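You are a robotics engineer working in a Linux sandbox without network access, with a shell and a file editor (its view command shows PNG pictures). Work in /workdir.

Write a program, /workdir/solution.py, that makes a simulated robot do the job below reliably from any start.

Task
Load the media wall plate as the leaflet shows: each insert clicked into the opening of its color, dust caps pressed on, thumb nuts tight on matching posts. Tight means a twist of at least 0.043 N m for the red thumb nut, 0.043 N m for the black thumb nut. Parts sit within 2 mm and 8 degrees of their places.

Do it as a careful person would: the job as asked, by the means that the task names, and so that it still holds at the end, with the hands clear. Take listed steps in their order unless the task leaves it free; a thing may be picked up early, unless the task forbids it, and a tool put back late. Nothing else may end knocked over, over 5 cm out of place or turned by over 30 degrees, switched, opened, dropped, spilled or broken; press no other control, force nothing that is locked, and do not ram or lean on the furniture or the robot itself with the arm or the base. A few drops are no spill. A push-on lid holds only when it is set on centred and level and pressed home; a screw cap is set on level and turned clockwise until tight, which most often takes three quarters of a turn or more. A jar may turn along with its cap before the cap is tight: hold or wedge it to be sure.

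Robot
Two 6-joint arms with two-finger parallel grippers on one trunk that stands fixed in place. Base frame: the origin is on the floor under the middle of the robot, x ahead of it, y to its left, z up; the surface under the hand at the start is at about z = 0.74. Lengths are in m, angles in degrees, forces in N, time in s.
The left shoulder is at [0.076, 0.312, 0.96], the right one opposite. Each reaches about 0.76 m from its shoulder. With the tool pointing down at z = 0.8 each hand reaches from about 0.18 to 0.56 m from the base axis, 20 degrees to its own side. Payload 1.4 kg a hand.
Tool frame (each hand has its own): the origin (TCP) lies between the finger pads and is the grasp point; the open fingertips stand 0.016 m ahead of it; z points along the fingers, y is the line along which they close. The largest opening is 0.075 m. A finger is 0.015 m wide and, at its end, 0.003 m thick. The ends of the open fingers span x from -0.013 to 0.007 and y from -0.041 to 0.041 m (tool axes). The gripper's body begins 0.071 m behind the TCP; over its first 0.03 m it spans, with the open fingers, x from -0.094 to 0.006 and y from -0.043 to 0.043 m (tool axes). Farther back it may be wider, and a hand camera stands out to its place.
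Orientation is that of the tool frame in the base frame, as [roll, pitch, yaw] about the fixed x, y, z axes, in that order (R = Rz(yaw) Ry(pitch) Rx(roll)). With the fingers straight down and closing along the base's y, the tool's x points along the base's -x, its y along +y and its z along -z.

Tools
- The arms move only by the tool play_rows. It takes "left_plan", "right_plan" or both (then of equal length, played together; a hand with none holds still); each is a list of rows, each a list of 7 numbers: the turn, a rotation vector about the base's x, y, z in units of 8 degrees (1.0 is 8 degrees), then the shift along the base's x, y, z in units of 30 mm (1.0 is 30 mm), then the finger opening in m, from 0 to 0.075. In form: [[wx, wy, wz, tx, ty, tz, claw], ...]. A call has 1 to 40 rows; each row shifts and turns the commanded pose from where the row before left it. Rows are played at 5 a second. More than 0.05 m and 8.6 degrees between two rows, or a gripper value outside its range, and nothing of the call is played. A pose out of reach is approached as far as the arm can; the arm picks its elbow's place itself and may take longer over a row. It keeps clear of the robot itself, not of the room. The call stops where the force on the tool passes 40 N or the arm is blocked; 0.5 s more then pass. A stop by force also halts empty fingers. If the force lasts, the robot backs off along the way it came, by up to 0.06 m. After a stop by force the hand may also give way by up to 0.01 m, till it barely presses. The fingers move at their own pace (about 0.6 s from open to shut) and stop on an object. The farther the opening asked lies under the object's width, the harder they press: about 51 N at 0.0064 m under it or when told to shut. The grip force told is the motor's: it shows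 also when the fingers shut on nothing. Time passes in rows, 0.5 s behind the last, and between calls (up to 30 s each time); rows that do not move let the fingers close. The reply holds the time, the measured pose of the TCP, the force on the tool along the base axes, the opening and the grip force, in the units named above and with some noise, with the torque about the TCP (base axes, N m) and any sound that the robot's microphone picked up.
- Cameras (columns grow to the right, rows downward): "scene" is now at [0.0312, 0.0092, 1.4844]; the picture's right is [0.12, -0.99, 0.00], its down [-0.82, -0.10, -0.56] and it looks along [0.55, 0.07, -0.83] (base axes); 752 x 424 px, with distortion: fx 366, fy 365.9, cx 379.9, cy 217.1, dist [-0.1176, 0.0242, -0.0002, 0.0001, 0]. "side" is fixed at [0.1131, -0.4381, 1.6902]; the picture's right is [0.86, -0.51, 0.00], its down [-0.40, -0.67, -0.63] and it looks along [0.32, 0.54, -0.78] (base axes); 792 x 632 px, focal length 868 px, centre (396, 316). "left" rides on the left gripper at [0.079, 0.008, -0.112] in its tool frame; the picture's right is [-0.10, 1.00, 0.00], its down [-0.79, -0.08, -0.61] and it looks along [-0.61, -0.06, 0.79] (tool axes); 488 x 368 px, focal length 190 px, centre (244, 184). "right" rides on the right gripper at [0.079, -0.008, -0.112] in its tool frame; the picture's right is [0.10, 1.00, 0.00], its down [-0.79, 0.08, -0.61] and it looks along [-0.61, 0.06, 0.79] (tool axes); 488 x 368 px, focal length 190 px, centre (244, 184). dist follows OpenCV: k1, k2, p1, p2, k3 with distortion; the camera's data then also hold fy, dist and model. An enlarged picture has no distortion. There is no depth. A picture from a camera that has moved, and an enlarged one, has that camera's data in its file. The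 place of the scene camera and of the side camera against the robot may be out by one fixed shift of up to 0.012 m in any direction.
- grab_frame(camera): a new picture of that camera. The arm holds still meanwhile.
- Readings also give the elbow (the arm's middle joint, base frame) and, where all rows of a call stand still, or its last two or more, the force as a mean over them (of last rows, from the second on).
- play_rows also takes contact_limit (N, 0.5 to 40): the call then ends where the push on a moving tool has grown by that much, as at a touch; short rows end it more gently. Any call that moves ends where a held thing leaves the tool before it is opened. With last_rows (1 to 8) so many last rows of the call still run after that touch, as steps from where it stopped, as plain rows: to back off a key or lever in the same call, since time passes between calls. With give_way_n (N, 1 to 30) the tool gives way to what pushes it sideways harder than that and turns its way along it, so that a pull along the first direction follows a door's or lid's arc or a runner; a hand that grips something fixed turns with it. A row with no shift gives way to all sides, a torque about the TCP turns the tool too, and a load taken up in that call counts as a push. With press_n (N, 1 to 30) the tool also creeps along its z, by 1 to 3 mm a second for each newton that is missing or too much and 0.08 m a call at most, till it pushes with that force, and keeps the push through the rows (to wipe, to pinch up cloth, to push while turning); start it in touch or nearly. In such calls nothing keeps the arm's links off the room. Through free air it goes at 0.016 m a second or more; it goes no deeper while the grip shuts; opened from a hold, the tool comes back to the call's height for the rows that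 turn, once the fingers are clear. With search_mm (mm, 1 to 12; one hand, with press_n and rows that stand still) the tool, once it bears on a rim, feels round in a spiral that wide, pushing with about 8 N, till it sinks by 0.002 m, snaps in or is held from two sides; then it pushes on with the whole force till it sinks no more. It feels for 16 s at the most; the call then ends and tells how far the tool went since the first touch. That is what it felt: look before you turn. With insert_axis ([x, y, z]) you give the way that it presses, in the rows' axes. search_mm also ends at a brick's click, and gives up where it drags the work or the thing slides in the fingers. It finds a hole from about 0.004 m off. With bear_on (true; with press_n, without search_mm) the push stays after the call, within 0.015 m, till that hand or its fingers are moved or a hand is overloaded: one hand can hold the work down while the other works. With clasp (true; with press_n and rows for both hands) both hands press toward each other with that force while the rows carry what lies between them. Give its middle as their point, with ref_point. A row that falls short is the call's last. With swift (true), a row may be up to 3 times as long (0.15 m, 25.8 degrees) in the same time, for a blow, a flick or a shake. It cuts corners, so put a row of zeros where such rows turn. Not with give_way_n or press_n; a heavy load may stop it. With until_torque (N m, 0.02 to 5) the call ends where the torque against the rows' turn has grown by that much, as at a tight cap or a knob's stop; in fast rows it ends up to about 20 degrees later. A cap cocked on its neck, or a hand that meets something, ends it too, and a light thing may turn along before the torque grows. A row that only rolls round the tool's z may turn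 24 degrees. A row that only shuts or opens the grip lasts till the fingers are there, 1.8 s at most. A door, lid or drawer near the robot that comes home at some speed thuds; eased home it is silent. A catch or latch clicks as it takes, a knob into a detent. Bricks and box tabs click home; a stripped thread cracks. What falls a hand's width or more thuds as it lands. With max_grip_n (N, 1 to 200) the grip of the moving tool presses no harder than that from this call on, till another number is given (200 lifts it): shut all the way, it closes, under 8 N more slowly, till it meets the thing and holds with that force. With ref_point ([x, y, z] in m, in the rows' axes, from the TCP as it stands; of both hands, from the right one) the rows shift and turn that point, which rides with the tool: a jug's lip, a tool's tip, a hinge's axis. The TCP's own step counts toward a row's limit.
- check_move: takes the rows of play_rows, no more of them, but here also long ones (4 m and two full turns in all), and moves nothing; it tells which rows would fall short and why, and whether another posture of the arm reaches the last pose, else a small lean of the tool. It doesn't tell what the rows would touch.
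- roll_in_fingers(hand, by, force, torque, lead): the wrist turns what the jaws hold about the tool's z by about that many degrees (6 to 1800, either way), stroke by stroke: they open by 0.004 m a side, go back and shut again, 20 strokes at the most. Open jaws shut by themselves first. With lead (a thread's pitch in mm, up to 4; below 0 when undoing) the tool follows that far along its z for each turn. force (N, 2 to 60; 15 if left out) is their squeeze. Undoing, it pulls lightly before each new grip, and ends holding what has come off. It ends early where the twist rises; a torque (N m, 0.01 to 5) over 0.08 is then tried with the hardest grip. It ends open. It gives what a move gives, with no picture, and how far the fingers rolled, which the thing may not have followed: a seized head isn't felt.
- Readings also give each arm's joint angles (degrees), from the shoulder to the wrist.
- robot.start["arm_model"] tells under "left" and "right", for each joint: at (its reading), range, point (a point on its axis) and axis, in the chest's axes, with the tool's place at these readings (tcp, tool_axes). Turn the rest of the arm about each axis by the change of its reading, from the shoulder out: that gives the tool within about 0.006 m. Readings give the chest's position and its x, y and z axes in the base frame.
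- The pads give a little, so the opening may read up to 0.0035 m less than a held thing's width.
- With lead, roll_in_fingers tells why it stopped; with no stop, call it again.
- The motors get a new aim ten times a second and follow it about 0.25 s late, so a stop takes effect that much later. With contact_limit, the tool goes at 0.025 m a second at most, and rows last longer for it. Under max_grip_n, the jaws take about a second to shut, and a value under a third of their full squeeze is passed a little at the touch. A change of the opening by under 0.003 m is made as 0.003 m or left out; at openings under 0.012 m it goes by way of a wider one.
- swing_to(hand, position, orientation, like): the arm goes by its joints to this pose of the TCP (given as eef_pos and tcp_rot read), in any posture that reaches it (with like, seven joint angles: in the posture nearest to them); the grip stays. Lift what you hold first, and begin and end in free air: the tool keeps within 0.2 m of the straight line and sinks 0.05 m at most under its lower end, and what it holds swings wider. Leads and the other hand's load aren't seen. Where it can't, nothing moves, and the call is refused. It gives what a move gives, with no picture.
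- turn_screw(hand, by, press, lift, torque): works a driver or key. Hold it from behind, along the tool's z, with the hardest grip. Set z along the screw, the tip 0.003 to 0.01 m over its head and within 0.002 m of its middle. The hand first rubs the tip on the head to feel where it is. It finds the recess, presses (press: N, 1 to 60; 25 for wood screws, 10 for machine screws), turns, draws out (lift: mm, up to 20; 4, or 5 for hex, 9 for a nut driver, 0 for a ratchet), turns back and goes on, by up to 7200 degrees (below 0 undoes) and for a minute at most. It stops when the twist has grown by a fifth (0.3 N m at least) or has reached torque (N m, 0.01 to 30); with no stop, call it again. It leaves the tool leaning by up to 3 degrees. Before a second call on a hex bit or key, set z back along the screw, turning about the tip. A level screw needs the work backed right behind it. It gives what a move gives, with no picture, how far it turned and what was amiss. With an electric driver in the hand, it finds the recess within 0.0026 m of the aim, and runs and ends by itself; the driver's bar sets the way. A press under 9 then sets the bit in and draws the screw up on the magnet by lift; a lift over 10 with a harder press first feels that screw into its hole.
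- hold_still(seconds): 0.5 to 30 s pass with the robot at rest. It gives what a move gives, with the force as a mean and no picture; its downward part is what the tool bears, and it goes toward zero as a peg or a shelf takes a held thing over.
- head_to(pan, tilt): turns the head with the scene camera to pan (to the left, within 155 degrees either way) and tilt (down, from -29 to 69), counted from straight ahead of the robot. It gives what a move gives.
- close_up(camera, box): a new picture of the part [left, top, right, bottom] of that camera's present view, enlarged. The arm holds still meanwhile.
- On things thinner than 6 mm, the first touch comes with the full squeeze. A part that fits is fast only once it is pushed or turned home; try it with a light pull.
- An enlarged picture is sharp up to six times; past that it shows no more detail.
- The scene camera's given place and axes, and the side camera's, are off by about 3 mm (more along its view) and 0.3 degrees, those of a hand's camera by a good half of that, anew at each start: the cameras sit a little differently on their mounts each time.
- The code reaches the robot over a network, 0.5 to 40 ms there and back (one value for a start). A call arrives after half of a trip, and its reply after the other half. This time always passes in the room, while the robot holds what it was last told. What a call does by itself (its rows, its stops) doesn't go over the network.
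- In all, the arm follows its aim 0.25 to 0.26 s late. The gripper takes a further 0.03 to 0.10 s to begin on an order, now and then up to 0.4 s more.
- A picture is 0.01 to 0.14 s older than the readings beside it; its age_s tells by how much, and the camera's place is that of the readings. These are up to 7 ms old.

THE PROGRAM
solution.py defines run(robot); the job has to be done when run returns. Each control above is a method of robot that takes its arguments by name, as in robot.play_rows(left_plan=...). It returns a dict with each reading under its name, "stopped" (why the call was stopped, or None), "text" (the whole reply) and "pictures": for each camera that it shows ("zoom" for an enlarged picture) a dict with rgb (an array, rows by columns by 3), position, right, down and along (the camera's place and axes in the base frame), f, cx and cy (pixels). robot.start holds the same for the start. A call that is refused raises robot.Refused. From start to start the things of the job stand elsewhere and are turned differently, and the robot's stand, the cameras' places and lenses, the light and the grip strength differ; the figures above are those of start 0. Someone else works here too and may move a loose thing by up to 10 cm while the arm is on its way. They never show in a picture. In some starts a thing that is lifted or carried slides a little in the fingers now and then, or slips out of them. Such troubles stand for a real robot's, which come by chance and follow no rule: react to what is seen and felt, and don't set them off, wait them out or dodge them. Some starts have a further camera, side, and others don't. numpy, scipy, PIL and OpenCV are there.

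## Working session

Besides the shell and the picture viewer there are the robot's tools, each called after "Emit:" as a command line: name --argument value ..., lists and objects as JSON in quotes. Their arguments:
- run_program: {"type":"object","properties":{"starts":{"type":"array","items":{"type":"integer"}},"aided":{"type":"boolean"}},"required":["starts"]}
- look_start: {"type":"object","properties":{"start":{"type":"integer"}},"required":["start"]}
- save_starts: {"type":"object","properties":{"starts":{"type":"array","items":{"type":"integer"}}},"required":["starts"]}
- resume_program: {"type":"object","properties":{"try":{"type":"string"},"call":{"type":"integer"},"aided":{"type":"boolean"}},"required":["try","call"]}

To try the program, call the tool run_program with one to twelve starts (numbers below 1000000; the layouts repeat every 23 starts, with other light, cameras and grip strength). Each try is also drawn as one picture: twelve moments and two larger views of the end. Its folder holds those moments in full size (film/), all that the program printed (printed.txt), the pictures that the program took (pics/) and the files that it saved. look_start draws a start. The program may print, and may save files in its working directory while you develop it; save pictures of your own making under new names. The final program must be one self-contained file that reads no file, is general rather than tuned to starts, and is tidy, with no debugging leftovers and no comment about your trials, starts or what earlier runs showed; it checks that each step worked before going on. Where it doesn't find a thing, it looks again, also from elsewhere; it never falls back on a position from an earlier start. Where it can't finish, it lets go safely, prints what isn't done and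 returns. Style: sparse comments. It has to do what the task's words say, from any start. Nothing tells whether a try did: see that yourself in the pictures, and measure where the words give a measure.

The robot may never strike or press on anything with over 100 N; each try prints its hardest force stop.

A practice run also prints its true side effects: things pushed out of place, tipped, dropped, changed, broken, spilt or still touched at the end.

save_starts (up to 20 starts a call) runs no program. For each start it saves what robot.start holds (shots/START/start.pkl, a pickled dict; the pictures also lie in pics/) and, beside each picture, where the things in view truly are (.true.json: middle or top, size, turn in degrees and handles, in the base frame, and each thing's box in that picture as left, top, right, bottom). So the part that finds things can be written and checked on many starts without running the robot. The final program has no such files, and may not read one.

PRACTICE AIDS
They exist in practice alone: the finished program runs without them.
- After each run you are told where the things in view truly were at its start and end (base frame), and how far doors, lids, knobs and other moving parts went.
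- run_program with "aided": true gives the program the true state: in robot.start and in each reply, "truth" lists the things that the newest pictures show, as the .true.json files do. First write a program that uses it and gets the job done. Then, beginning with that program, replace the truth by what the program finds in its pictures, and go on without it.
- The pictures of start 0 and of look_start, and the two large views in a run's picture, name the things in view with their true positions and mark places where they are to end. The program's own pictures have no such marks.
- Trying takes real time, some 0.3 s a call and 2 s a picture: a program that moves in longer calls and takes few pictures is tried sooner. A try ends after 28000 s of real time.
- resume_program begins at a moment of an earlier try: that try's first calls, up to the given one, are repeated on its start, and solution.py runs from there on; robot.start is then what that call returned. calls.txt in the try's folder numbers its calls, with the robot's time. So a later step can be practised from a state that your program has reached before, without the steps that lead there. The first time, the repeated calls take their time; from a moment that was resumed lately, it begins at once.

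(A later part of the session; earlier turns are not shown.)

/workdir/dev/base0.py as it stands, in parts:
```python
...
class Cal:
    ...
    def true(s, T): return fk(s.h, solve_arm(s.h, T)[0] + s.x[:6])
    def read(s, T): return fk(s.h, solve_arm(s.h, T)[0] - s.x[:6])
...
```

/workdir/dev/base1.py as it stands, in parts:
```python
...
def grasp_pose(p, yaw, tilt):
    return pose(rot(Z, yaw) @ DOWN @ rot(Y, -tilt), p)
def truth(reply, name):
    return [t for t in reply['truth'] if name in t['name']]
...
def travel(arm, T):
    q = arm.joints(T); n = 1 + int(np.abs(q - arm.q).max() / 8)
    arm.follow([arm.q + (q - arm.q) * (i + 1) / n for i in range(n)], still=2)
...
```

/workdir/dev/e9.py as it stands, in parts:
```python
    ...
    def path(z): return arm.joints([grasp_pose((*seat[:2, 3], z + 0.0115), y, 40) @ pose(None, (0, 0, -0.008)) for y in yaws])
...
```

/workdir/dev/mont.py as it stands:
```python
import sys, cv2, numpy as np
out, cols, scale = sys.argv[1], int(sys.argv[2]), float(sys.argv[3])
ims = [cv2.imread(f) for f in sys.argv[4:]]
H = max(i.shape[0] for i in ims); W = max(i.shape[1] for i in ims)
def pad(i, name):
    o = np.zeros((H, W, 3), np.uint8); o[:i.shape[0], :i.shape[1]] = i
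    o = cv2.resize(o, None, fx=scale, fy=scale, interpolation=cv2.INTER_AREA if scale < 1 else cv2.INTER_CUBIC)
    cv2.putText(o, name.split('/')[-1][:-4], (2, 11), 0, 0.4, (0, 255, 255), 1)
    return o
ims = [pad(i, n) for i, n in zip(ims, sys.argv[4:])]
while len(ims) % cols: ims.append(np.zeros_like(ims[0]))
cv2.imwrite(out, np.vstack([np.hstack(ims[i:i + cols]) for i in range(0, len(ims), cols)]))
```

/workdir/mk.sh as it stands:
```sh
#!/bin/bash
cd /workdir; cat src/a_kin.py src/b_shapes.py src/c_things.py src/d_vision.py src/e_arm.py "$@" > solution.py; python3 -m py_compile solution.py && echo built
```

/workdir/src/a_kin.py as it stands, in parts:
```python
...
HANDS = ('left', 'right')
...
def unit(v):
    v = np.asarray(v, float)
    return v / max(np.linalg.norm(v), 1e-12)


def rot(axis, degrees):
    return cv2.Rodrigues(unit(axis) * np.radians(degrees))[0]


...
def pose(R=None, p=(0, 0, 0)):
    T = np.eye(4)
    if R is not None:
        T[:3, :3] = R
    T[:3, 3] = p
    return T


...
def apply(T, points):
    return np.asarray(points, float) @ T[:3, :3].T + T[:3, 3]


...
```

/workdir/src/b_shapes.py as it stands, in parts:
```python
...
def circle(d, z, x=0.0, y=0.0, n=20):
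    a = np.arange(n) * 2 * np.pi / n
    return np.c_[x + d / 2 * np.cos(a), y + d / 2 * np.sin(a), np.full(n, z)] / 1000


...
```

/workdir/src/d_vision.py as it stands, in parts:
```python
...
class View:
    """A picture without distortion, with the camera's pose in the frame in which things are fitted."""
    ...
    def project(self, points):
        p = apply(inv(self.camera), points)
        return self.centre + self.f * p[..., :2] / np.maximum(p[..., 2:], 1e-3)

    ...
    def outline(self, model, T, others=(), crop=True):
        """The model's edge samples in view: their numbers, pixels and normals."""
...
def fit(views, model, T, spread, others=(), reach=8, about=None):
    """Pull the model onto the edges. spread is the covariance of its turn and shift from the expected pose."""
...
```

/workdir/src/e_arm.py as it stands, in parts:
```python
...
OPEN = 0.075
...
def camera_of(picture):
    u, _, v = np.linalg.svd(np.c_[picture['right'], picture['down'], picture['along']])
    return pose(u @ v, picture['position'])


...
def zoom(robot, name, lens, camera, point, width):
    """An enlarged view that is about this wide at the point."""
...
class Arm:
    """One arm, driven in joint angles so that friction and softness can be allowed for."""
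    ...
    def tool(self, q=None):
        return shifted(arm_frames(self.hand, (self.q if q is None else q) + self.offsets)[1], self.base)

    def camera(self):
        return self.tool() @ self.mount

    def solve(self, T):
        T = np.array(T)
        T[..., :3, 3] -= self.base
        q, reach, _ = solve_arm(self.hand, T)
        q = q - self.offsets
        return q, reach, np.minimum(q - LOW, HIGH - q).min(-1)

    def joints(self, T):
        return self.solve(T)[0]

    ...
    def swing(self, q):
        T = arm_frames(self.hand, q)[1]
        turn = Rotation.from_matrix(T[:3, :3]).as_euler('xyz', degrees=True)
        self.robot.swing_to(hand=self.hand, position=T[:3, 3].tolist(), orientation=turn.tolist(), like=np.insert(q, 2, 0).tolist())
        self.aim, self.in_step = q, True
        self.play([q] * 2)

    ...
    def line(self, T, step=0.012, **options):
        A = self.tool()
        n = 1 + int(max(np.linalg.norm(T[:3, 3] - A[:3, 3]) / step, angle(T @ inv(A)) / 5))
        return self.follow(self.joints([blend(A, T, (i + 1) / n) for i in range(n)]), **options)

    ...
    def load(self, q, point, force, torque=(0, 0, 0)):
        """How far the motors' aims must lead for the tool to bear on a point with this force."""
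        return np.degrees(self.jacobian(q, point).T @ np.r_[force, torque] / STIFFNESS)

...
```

View /workdir/start0/pics/000_scene.png

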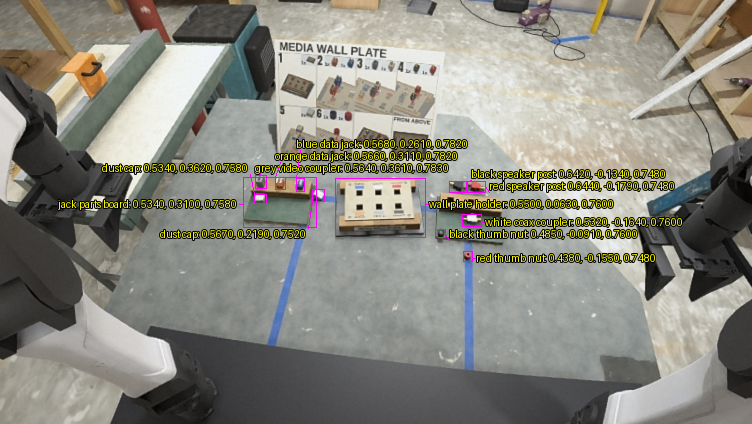

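```bash
cd /workdir && python3 - <<'E'
import json, os, pickle, numpy as np
for s in range(20):
    T = {}
    for s2 in (s, s+23):
      for cam in ['scene','side','left','right']:
        f = f'shots/{s2}/pics/000_{cam}.true.json'
        if os.path.exists(f):
            for t in json.load(open(f))['things']:
                k=(t['name'], tuple(np.round(np.array(t['centre'][:2])/0.02)))
                if s2==s or not any(kk[0]==k[0] for kk in T) or ('cap' in k[0] and sum('cap' in kk[0] for kk in T)<2 and k not in T): T[k] = t
    out=[]
    for k in sorted(T):
        t=T[k]; n=t['name']
        if n in('blue data jack','orange data jack','grey video coupler') or 'leaflet' in n: continue
        short={'dust cap':'cap','black speaker post':'bP','red speaker post':'rP','white coax coupler':'coax','black thumb nut':'bN','red thumb nut':'rN','wall plate holder':'H','jack parts board':'JB','post parts board':'PB'}.get(n,n)
        c=t['centre']; out.append('%s(%d,%d,%d y%d t%d)'%(short,c[0]*1000,c[1]*1000,c[2]*1000,t['yaw'],t['tilt']))
    print(s,' '.join(out))
E
cat shots/0/pics/000_scene.true.json | head -c 1500
```

```text
0 bP(642,-134,748 y-106 t90) bN(485,-91,760 y163 t0) cap(534,362,758 y4 t0) cap(567,219,752 y-10 t36) JB(534,310,758 y-88 t0) rP(644,-179,748 y82 t90) rN(438,-155,748 y10 t180) H(550,63,760 y-81 t0) coax(532,-164,760 y93 t90)
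1 bP(572,-160,778 y-90 t0) bN(510,-240,760 y-90 t0) cap(490,215,758 y37 t0) cap(604,165,752 y-148 t39) JB(540,250,758 y-90 t0) rP(439,-173,748 y-95 t90) rN(526,-200,760 y-124 t0) H(551,5,760 y-94 t0) coax(469,-200,748 y82 t90)
2 bP(481,-182,760 y177 t90) bN(519,-198,760 y-110 t0) cap(487,275,758 y-32 t0) cap(581,345,749 y176 t90) JB(540,250,758 y-90 t0) PB(540,-210,758 y-90 t0) rP(491,-116,748 y-155 t90) rN(567,-341,747 y159 t90) H(549,37,760 y-96 t0) coax(617,-237,750 y4 t90)
3 bP(541,-171,760 y-73 t90) bN(442,-214,748 y95 t180) cap(469,349,749 y75 t90) cap(509,166,749 y6 t90) JB(546,270,758 y-83 t0) PB(540,-210,758 y-90 t0) rP(636,-143,750 y10 t90) rN(523,-217,760 y-134 t0) H(552,8,760 y-90 t0) coax(499,-111,750 y90 t90)
4 bP(531,-269,760 y40 t90) bN(510,-340,760 y-90 t0) cap(499,75,758 y-154 t0) cap(517,208,758 y-139 t0) JB(548,143,758 y-88 t0) PB(540,-310,758 y-90 t0) rP(453,-260,748 y-77 t90) rN(554,-222,748 y-99 t0) H(564,-73,760 y-93 t0) coax(631,-234,750 y30 t90)
5 bP(526,-222,760 y-75 t90) bN(510,-290,760 y-90 t0) cap(502,182,758 y-102 t0) cap(604,141,746 y-144 t0) JB(538,205,758 y-102 t0) PB(540,-260,758 y-90 t0) rP(615,-275,748 y92 t90) rN(482,-214,760 y8 t0) H(544,-19,760 y-85 t0) coax(505,-164,751 y85 t109)
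6 bP(508,-214,760 y52 t90) bN(472,-192,748 y77 t0) cap(510,328,758 y-6 t0) cap(531,200,758 y66 t0) JB(540,268,758 y-92 t0) PB(540,-210,758 y-90 t0) rP(619,-85,748 y123 t90) rN(549,-122,748 y124 t0) H(545,41,760 y-90 t0) coax(488,-146,760 y154 t90)
7 bP(612,-103,748 y-114 t90) bN(510,-140,760 y-90 t0) cap(459,283,749 y-32 t90) cap(498,421,758 y168 t0) JB(540,350,758 y-90 t0) PB(540,-110,758 y-90 t0) rP(572,-160,778 y-90 t0) rN(510,-80,760 y-90 t0) H(549,126,760 y-98 t0) coax(476,-1,750 y115 t90)
8 bP(572,-110,778 y-90 t0) bN(510,-190,760 y-90 t0) cap(488,364,758 y-13 t0) cap(499,241,758 y3 t0) JB(532,310,758 y-100 t0) PB(540,-160,758 y-90 t0) rP(524,-118,760 y-58 t90) rN(446,-122,748 y29 t180) H(561,74,760 y-78 t0) coax(534,-163,760 y61 t90)
9 bP(489,-91,760 y148 t90) bN(510,-140,760 y-90 t0) cap(461,297,749 y-107 t90) cap(484,408,758 y-144 t0) JB(540,350,758 y-90 t0) rP(621,-218,750 y-49 t90) rN(503,-41,760 y80 t0) H(548,135,760 y-82 t0) coax(625,-117,750 y-17 t90)
10 bP(592,-107,750 y72 t90) bN(510,-240,760 y-90 t0) cap(475,148,749 y-64 t90) cap(496,299,758 y111 t0) JB(522,249,758 y-84 t0) PB(540,-210,758 y-90 t0) rP(504,-135,760 y118 t90) rN(471,-193,748 y-99 t0) H(552,28,760 y-94 t0) coax(505,-189,760 y-171 t90)
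11 bP(503,-310,760 y145 t90) bN(452,-275,747 y32 t90) cap(485,221,758 y-83 t0) cap(501,125,758 y157 t0) JB(533,146,758 y-92 t0) PB(540,-310,758 y-90 t0) rP(539,-311,760 y75 t90) rN(588,-222,748 y-119 t0) H(563,-65,760 y-93 t0) coax(526,-233,760 y83 t90)
12 bP(527,-142,760 y-28 t90) bN(608,-293,748 y-112 t0) cap(478,329,758 y175 t0) cap(520,202,758 y-175 t0) JB(523,271,758 y-68 t0) PB(540,-210,758 y-90 t0) rP(453,-139,750 y-174 t90) rN(461,-218,747 y-104 t90) H(561,28,760 y-88 t0) coax(611,-221,748 y-93 t90)
13 bP(532,-184,760 y54 t90) bN(502,-99,748 y-106 t180) cap(467,261,746 y-56 t180) cap(522,311,758 y8 t0) JB(553,287,758 y-73 t0) PB(540,-210,758 y-90 t0) rP(572,-260,778 y-90 t0) rN(537,-141,760 y6 t0) H(552,33,760 y-100 t0) coax(572,-210,779 y-90 t0)
14 bP(533,-250,760 y57 t90) bN(510,-340,760 y-90 t0) cap(470,76,746 y56 t180) cap(471,170,753 y63 t31) JB(541,178,758 y-81 t0) PB(540,-310,758 y-90 t0) rP(572,-360,778 y-90 t0) rN(520,-289,760 y76 t0) H(544,-80,760 y-86 t0) coax(619,-327,750 y-31 t90)
15 bP(545,-100,750 y113 t90) bN(510,-240,760 y-90 t0) cap(460,258,749 y-129 t90) cap(469,338,749 y180 t90) JB(540,250,758 y-90 t0) PB(540,-210,758 y-90 t0) rP(572,-260,778 y-90 t0) rN(472,-220,748 y-47 t0) H(540,20,760 y-90 t0) coax(649,-206,748 y42 t90)
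16 bP(513,-141,760 y154 t90) bN(487,-217,760 y-109 t0) cap(483,364,746 y88 t180) cap(641,285,746 y-110 t180) JB(539,256,758 y-88 t0) PB(540,-210,758 y-90 t0) rP(532,-219,760 y71 t90) rN(611,-160,747 y44 t90) H(591,-2,760 y-87 t0) coax(572,-210,779 y-90 t0)
17 bP(499,-192,760 y-12 t90) bN(510,-290,760 y-90 t0) cap(486,297,749 y-136 t90) cap(512,234,758 y-149 t0) JB(538,201,758 y-92 t0) PB(540,-260,758 y-90 t0) rP(572,-310,778 y-90 t0) rN(461,-272,747 y-90 t90) H(541,-36,760 y-86 t0) coax(625,-263,748 y-88 t90)
18 bP(534,-140,760 y-2 t90) bN(610,-198,748 y-146 t0) cap(458,208,749 y62 t90) cap(528,337,754 y145 t39) JB(540,250,758 y-90 t0) PB(540,-210,758 y-90 t0) rP(494,-132,760 y107 t90) rN(509,-210,760 y-124 t0) H(578,13,760 y-93 t0) coax(572,-210,779 y-90 t0)
19 bP(465,-174,752 y-178 t111) bN(510,-190,760 y-90 t0) cap(472,330,746 y0 t0) cap(501,256,758 y145 t0) JB(550,298,758 y-92 t0) rP(572,-210,778 y-90 t0) rN(528,-106,760 y103 t0) H(552,77,760 y-97 t0) coax(572,-160,779 y-90 t0)
{"time_s": 0.0, "things": [{"name": "wall plate holder", "centre": [0.55, 0.063, 0.76], "size": [0.21, 0.16, 0.04], "yaw": -81.0, "tilt": 0, "foot_top_z": [0.74, 0.78], "box": [335, 178, 425, 237]}, {"name": "grey video coupler", "centre": [0.564, 0.361, 0.783], "size": [0.017, 0.021, 0.033], "yaw": -88.0, "tilt": 0, "foot_top_z": [0.767, 0.8], "box": [255, 175, 266, 188]}, {"name": "orange data jack", "centre": [0.566, 0.311, 0.782], "size": [0.017, 0.021, 0.031], "yaw": -88.0, "tilt": 0, "foot_top_z": [0.767, 0.798], "box": [275, 177, 285, 189]}, {"name": "blue data jack", "centre": [0.568, 0.261, 0.782], "size": [0.017, 0.021, 0.031], "yaw": -88.0, "tilt": 0, "foot_top_z": [0.767, 0.798], "box": [296, 178, 304, 191]}, {"name": "black speaker post", "centre": [0.642, -0.134, 0.748], "size":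 [0.017, 0.021, 0.047], "yaw": -106.0, "tilt": 90, "foot_top_z": [0.74, 0.757], "box": [449, 181, 467, 192]}, {"name": "white coax coupler", "centre": [0.532, -0.164, 0.76], "size": [0.017, 0.021, 0.044], "yaw": 93.0, "tilt": 90, "foot_top_z": [0.752, 0.769], "box": [462, 214, 481, 226]}, {"name": "red speaker post", "centre": [0.644, -0.179, 0.748], "size": [0.017, 0.021, 0.047], "yaw": 82.0, "tilt": 90, "foot_top_z": [0.74, 0.757], "box": [466, 181, 485, 192]}, {"name": "dust cap", "centre": [0.567, 0.219, 0.752], "size": [0.018, 0.023, 0.012], "yaw": -10.0, "tilt": 36, "foot_top_z": [0.74, 0.763], "box": [312, 189, 324, 201]}, {"name": "dust cap", "centre": [0.534, 0.362, 0.758], "size
```

```bash
cd /workdir && cat > /tmp/t1.py <<'E'
import pickle, cv2, numpy as np
for s in (0,):
    d = pickle.load(open(f'runs/016_start{s}/data.pkl','rb'))
    print([ (v['rgb'].shape, round(v['f'])) for v in d['views']+d['wide']])
    ims=[v['rgb'][...,::-1] for v in d['views']]
    cv2.imwrite('/tmp/a.png', cv2.resize(np.vstack([np.hstack(ims[:4]), np.hstack(ims[4:])]), None, fx=0.66, fy=0.66, interpolation=cv2.INTER_AREA))
E
python3 /tmp/t1.py
```

```text
[((421, 752, 3), 2058), ((421, 752, 3), 2139), ((421, 752, 3), 2139), ((421, 752, 3), 2088), ((421, 752, 3), 2032), ((421, 752, 3), 2137), ((421, 752, 3), 2137), ((421, 752, 3), 2047), ((421, 752, 3), 1067), ((421, 752, 3), 1073)]
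```

View /tmp/a.png

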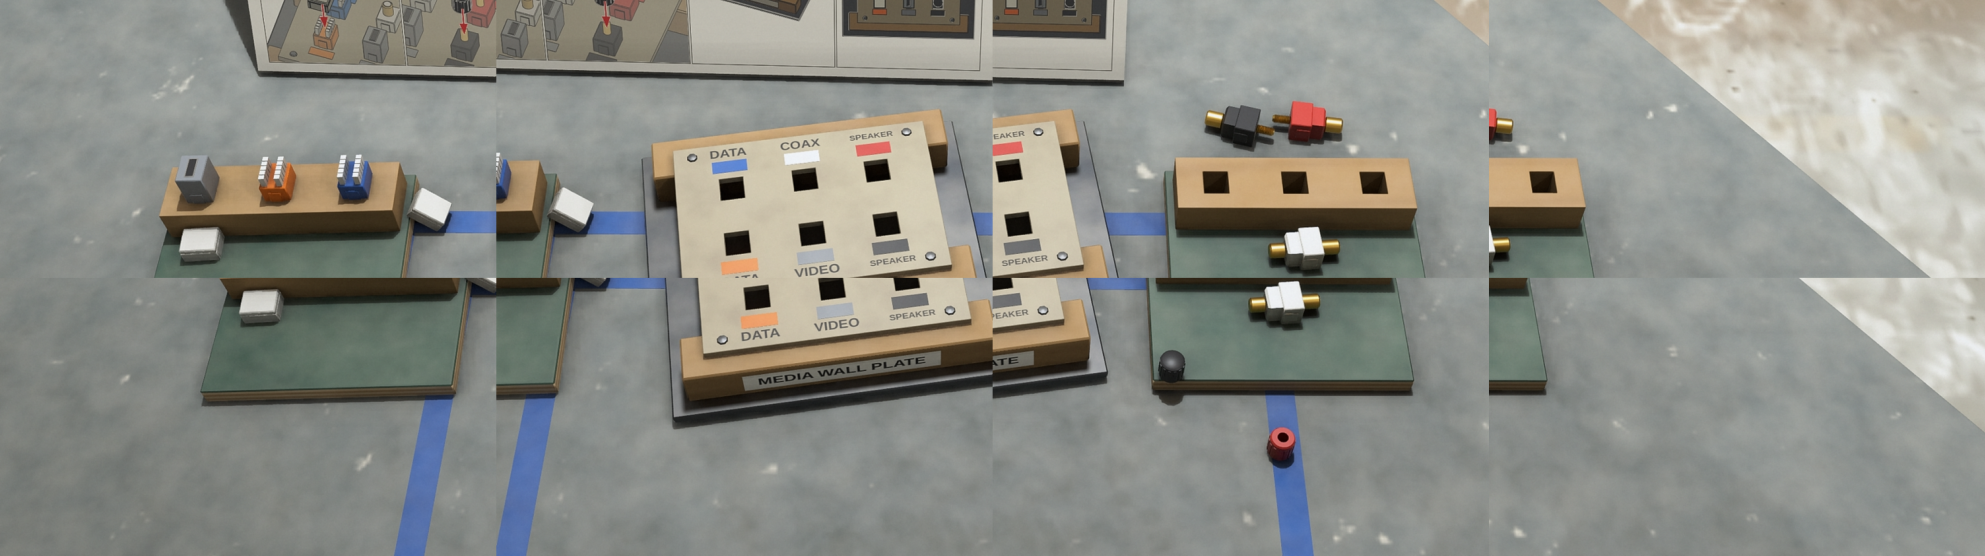

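```bash
cd /workdir
python3 dev/mont.py /tmp/a.png 2 0.9 shots/0/pics/000_side.png $(ls shots/{4,7,9,11,12,16}/pics/000_side.png 2>/dev/null | head -1); ls shots/*/pics/000_side.png | wc -l
```

```text
40
```

View /tmp/a.png

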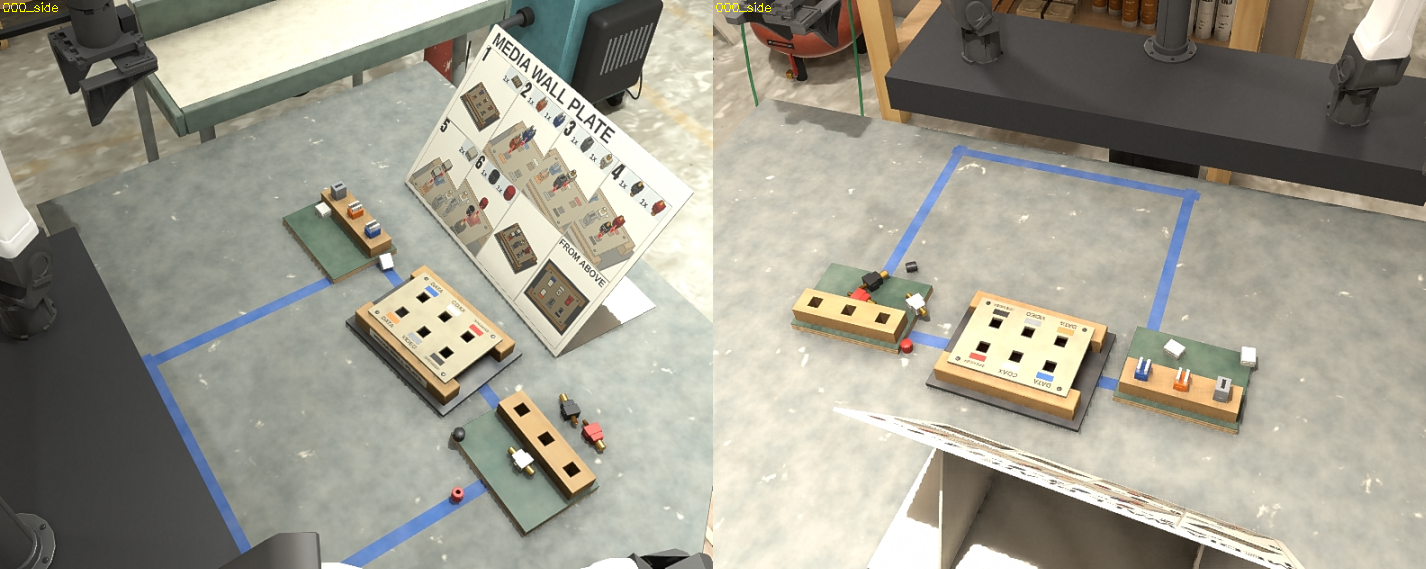

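```bash
cd /workdir && cat > dev/u.py <<'E'
import pickle, glob, json, sys, time
for f in sorted(glob.glob('/workdir/src/[a-i]_*.py')): exec(compile(open(f).read(), f, 'exec'))
np.set_printoptions(precision=3, suppress=True, linewidth=200)
def stack(ims, cols):
    H = max(i.shape[0] for i in ims); W = max(i.shape[1] for i in ims)
    ims = [cv2.copyMakeBorder(i, 0, H - i.shape[0] + 2, 0, W - i.shape[1] + 2, cv2.BORDER_CONSTANT) for i in ims]
    while len(ims) % cols: ims.append(np.zeros_like(ims[0]))
    return np.vstack([np.hstack(ims[i:i + cols]) for i in range(0, len(ims), cols)])
def draw(view, items, others=(), im=None):
    im = np.ascontiguousarray(view.rgb[..., ::-1]).copy() if im is None else im
    for model, T, col in items:
        for p in view.outline(model, T, [o for o in others if o[1] is not T])[1]:
            cv2.circle(im, tuple(np.round(p * 8).astype(int)), 4, col, -1, cv2.LINE_AA, 3)
    return im
E
cat > /tmp/t2.py <<'E'
exec(open('/workdir/dev/u.py').read())
st=pickle.load(open('shots/0/start.pkl','rb')); P=st['pictures']
def ray(p,uv):
    K=np.array([[p['f'],0,p['cx']],[0,p.get('fy',p['f']),p['cy']],[0,0,1.]])
    x=cv2.undistortPoints(np.array([[uv]],float),K,np.array(p.get('dist') or [0,0,0,0,0.]))[0,0]
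    return np.array(p['position']), unit(np.c_[p['right'],p['down'],p['along']]@np.r_[x,1])
def tri(a,b):
    A=0;B=0
    for o,d in (a,b): M=np.eye(3)-np.outer(d,d); A=A+M; B=B+M@o
    x=np.linalg.solve(A,B); return x, np.linalg.norm(np.cross(x-a[0],a[1]))
print('TL',tri(ray(P['scene'],(274.5,40.5)),ray(P['side'],(500/.9,24/.9))))
print('TR',tri(ray(P['scene'],(447,44)),ray(P['side'],(695/.9,192/.9))))
def lev(r,z): return r[0]+r[1]*(z-r[0][2])/r[1][2]
print('BL',lev(ray(P['side'],(405/.9,185/.9)),.74),'BR',lev(ray(P['side'],(555/.9,356/.9)),.74))
print('beam corner', tri(ray(P['scene'],(150,327)),ray(P['side'],(76/.9,228/.9))))
st=pickle.load(open('shots/4/start.pkl','rb')); P=st['pictures']; print(P['side']['position'])
for z in (.80,.82,.84,.86,.88): print(z, lev(ray(P['side'],((887-713)/.9,73/.9)),z), lev(ray(P['side'],((889-713)/.9,110/.9)),z))
ims=[]
for s in (0,3,4,5,6,7,8,9,10,11,12,13):
    d=pickle.load(open(f'runs/016_start{s}/data.pkl','rb')); ims.append(d['lens']['rgb'][20:260,190:560,::-1])
cv2.imwrite('/tmp/a.png',stack(ims,4))
E
python3 /tmp/t2.py
```

```text
Traceback (most recent call last):
  File "/tmp/t2.py", line 11, in <module>
    print('TL',tri(ray(P['scene'],(274.5,40.5)),ray(P['side'],(500/.9,24/.9))))
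                   ~~~^^^^^^^^^^^^^^^^^^^^^^^^^
  File "/tmp/t2.py", line 5, in ray
    x=cv2.undistortPoints(np.array([[uv]],float),K,np.array(p.get('dist') or [0,0,0,0,0.]))[0,0]
                                                            ^^^^^^^^^^^^^^^^^^^^^^^^^^^^^
ValueError: The truth value of an array with more than one element is ambiguous. Use a.any() or a.all()
```

View /tmp/a.png

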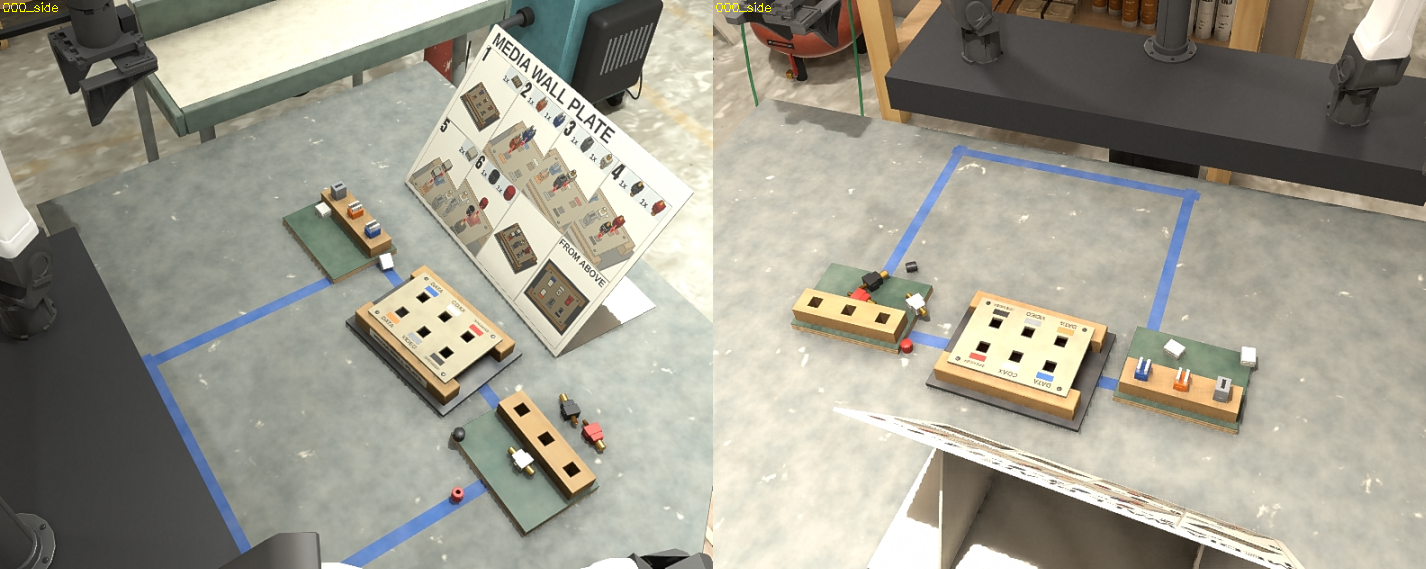

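```bash
cd /workdir && sed -i "s/np.array(p.get('dist') or \[0,0,0,0,0.\])/np.array(p['dist'] if 'dist' in p else np.zeros(5))/" /tmp/t2.py && python3 /tmp/t2.py
```

```text
TL (array([0.865, 0.377, 0.992]), np.float64(0.0007851309738425562))
TR (array([ 0.829, -0.056,  1.02 ]), np.float64(0.009497727229107866))
BL [0.693 0.363 0.74 ] BR [ 0.685 -0.046  0.74 ]
beam corner (array([0.165, 0.45 , 0.845]), np.float64(0.0018672001133297816))
[ 1.097 -0.152  1.489]
0.8 [-0.124 -0.258  0.8  ] [-0.006 -0.256  0.8  ]
0.82 [-0.088 -0.255  0.82 ] [ 0.026 -0.253  0.82 ]
0.84 [-0.053 -0.252  0.84 ] [ 0.058 -0.25   0.84 ]
0.86 [-0.017 -0.249  0.86 ] [ 0.09  -0.247  0.86 ]
0.88 [ 0.018 -0.246  0.88 ] [ 0.122 -0.244  0.88 ]
```

View /tmp/a.png

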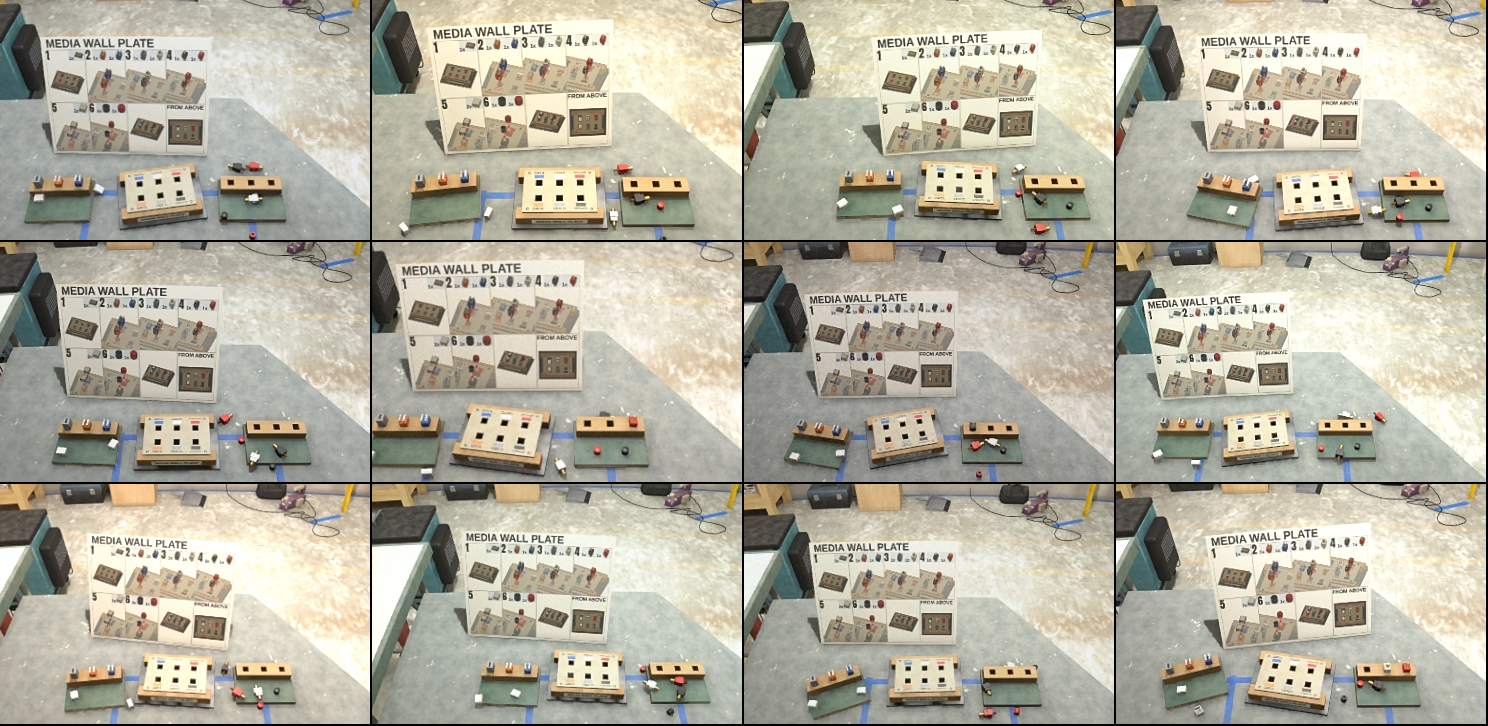

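```bash
cd /workdir && cat > /tmp/t3.py <<'E'
exec(open('/workdir/dev/u.py').read())
d=pickle.load(open('runs/016_start0/data.pkl','rb'))
p=d['lens']; K=np.array([[p['f'],0,p['cx']],[0,p['fy'],p['cy']],[0,0,1.]])
print(p['position'])
st=pickle.load(open('shots/0/start.pkl','rb')); s=st['pictures']['side']
v=View(s,camera_of(s))
for lean in (28,30,32):
  T=pose(rot(Z,-91)@rot(X,90-lean),(0.689,0.1585,0.74))
  print(lean, v.project(apply(T,[(-.21,0,0),(.21,0,0),(-.21,.297,0),(.21,.297,0)]))*.9)
T=pose(rot(Z,-91)@rot(X,60),(0.689,0.1585,0.74))
us=np.arange(-230,230,.5); vs=np.arange(330,-20,-.5)
P=np.stack(np.broadcast_arrays(us[None],vs[:,None],0),-1)/1000
uv=v.project(apply(T,P)).astype(np.float32)
im=cv2.remap(s['rgb'][...,::-1].copy(),uv,None,cv2.INTER_CUBIC)
for u in range(-200,230,50): cv2.putText(im,'|%d'%u,(int((u+230)*2)-2,690),0,.4,(0,0,255))
for w in range(0,330,50): cv2.putText(im,'-%d'%w,(0,int((330-w)*2)+4),0,.4,(0,0,255))
cv2.imwrite('/tmp/a.png',im)
E
python3 /tmp/t3.py
cat > dev/e11.py <<'E'
def run(robot):
    data = {}
    arms = {h: Arm(robot, h) for h in HANDS}
    for h, arm in arms.items():
        arm.claw = OPEN; arm.swing(arm.joints(grasp_pose((0.2, 0.47 * arm.side, 0.97), 50 * arm.side, 0)))
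    robot.head_to(pan=0, tilt=55); r = robot.grab_frame(camera='scene'); lens = r['pictures']['scene']; data['lens'] = lens; data['truth'] = r['truth']
    data['over'] = zoom(robot, 'scene', lens, camera_of(lens), (0.62, 0.03, 0.76), 1.15)
    data['tiles'] = [zoom(robot, 'scene', lens, camera_of(lens), (x, y, 0.75), 0.4) for x in (0.58, 0.36) for y in (0.35, 0.03, -0.29)]
    data['hand'] = []
    H = np.array(truth(r, 'holder')[0]['centre'])
    for h, arm in arms.items():
        s = arm.side
        for p, yaw, tilt, width in ((H + [-0.04, 0.05 * s, 0.14], -20 * s, 25, 0.29), (H + [0, 0.23 * s, 0.1], 0, 15, 0.25), (H + [0.03, 0.22 * s, 0.09], -60 * s, 25, 0.25)):
            travel(arm, grasp_pose(p, yaw, tilt))
            c = arm.camera()[:3, 3]; line = arm.tool()[:3, 3] - c; at = H if width > 0.28 else c + line * (0.75 - c[2]) / line[2]
            z = zoom(robot, h, arm.lens, arm.camera(), at, width); data['hand'].append((h, z, arm.tool(), robot.grab_frame(camera=h)['truth']))
        travel(arm, grasp_pose((0.3, 0.4 * s, 0.97), 20 * s, 0))
    pickle.dump(data, open('data.pkl', 'wb'))
E
./mk.sh dev/base1.py dev/e11.py
```

```text
[0.033 0.    1.486]
28 [[402.965 182.762]
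 [557.154 358.014]
 [487.915  26.874]
 [687.526 194.554]]
30 [[402.965 182.762]
 [557.154 358.014]
 [492.263  28.066]
 [691.508 194.867]]
32 [[402.965 182.762]
 [557.154 358.014]
 [496.439  29.455]
 [695.246 195.403]]
built
```

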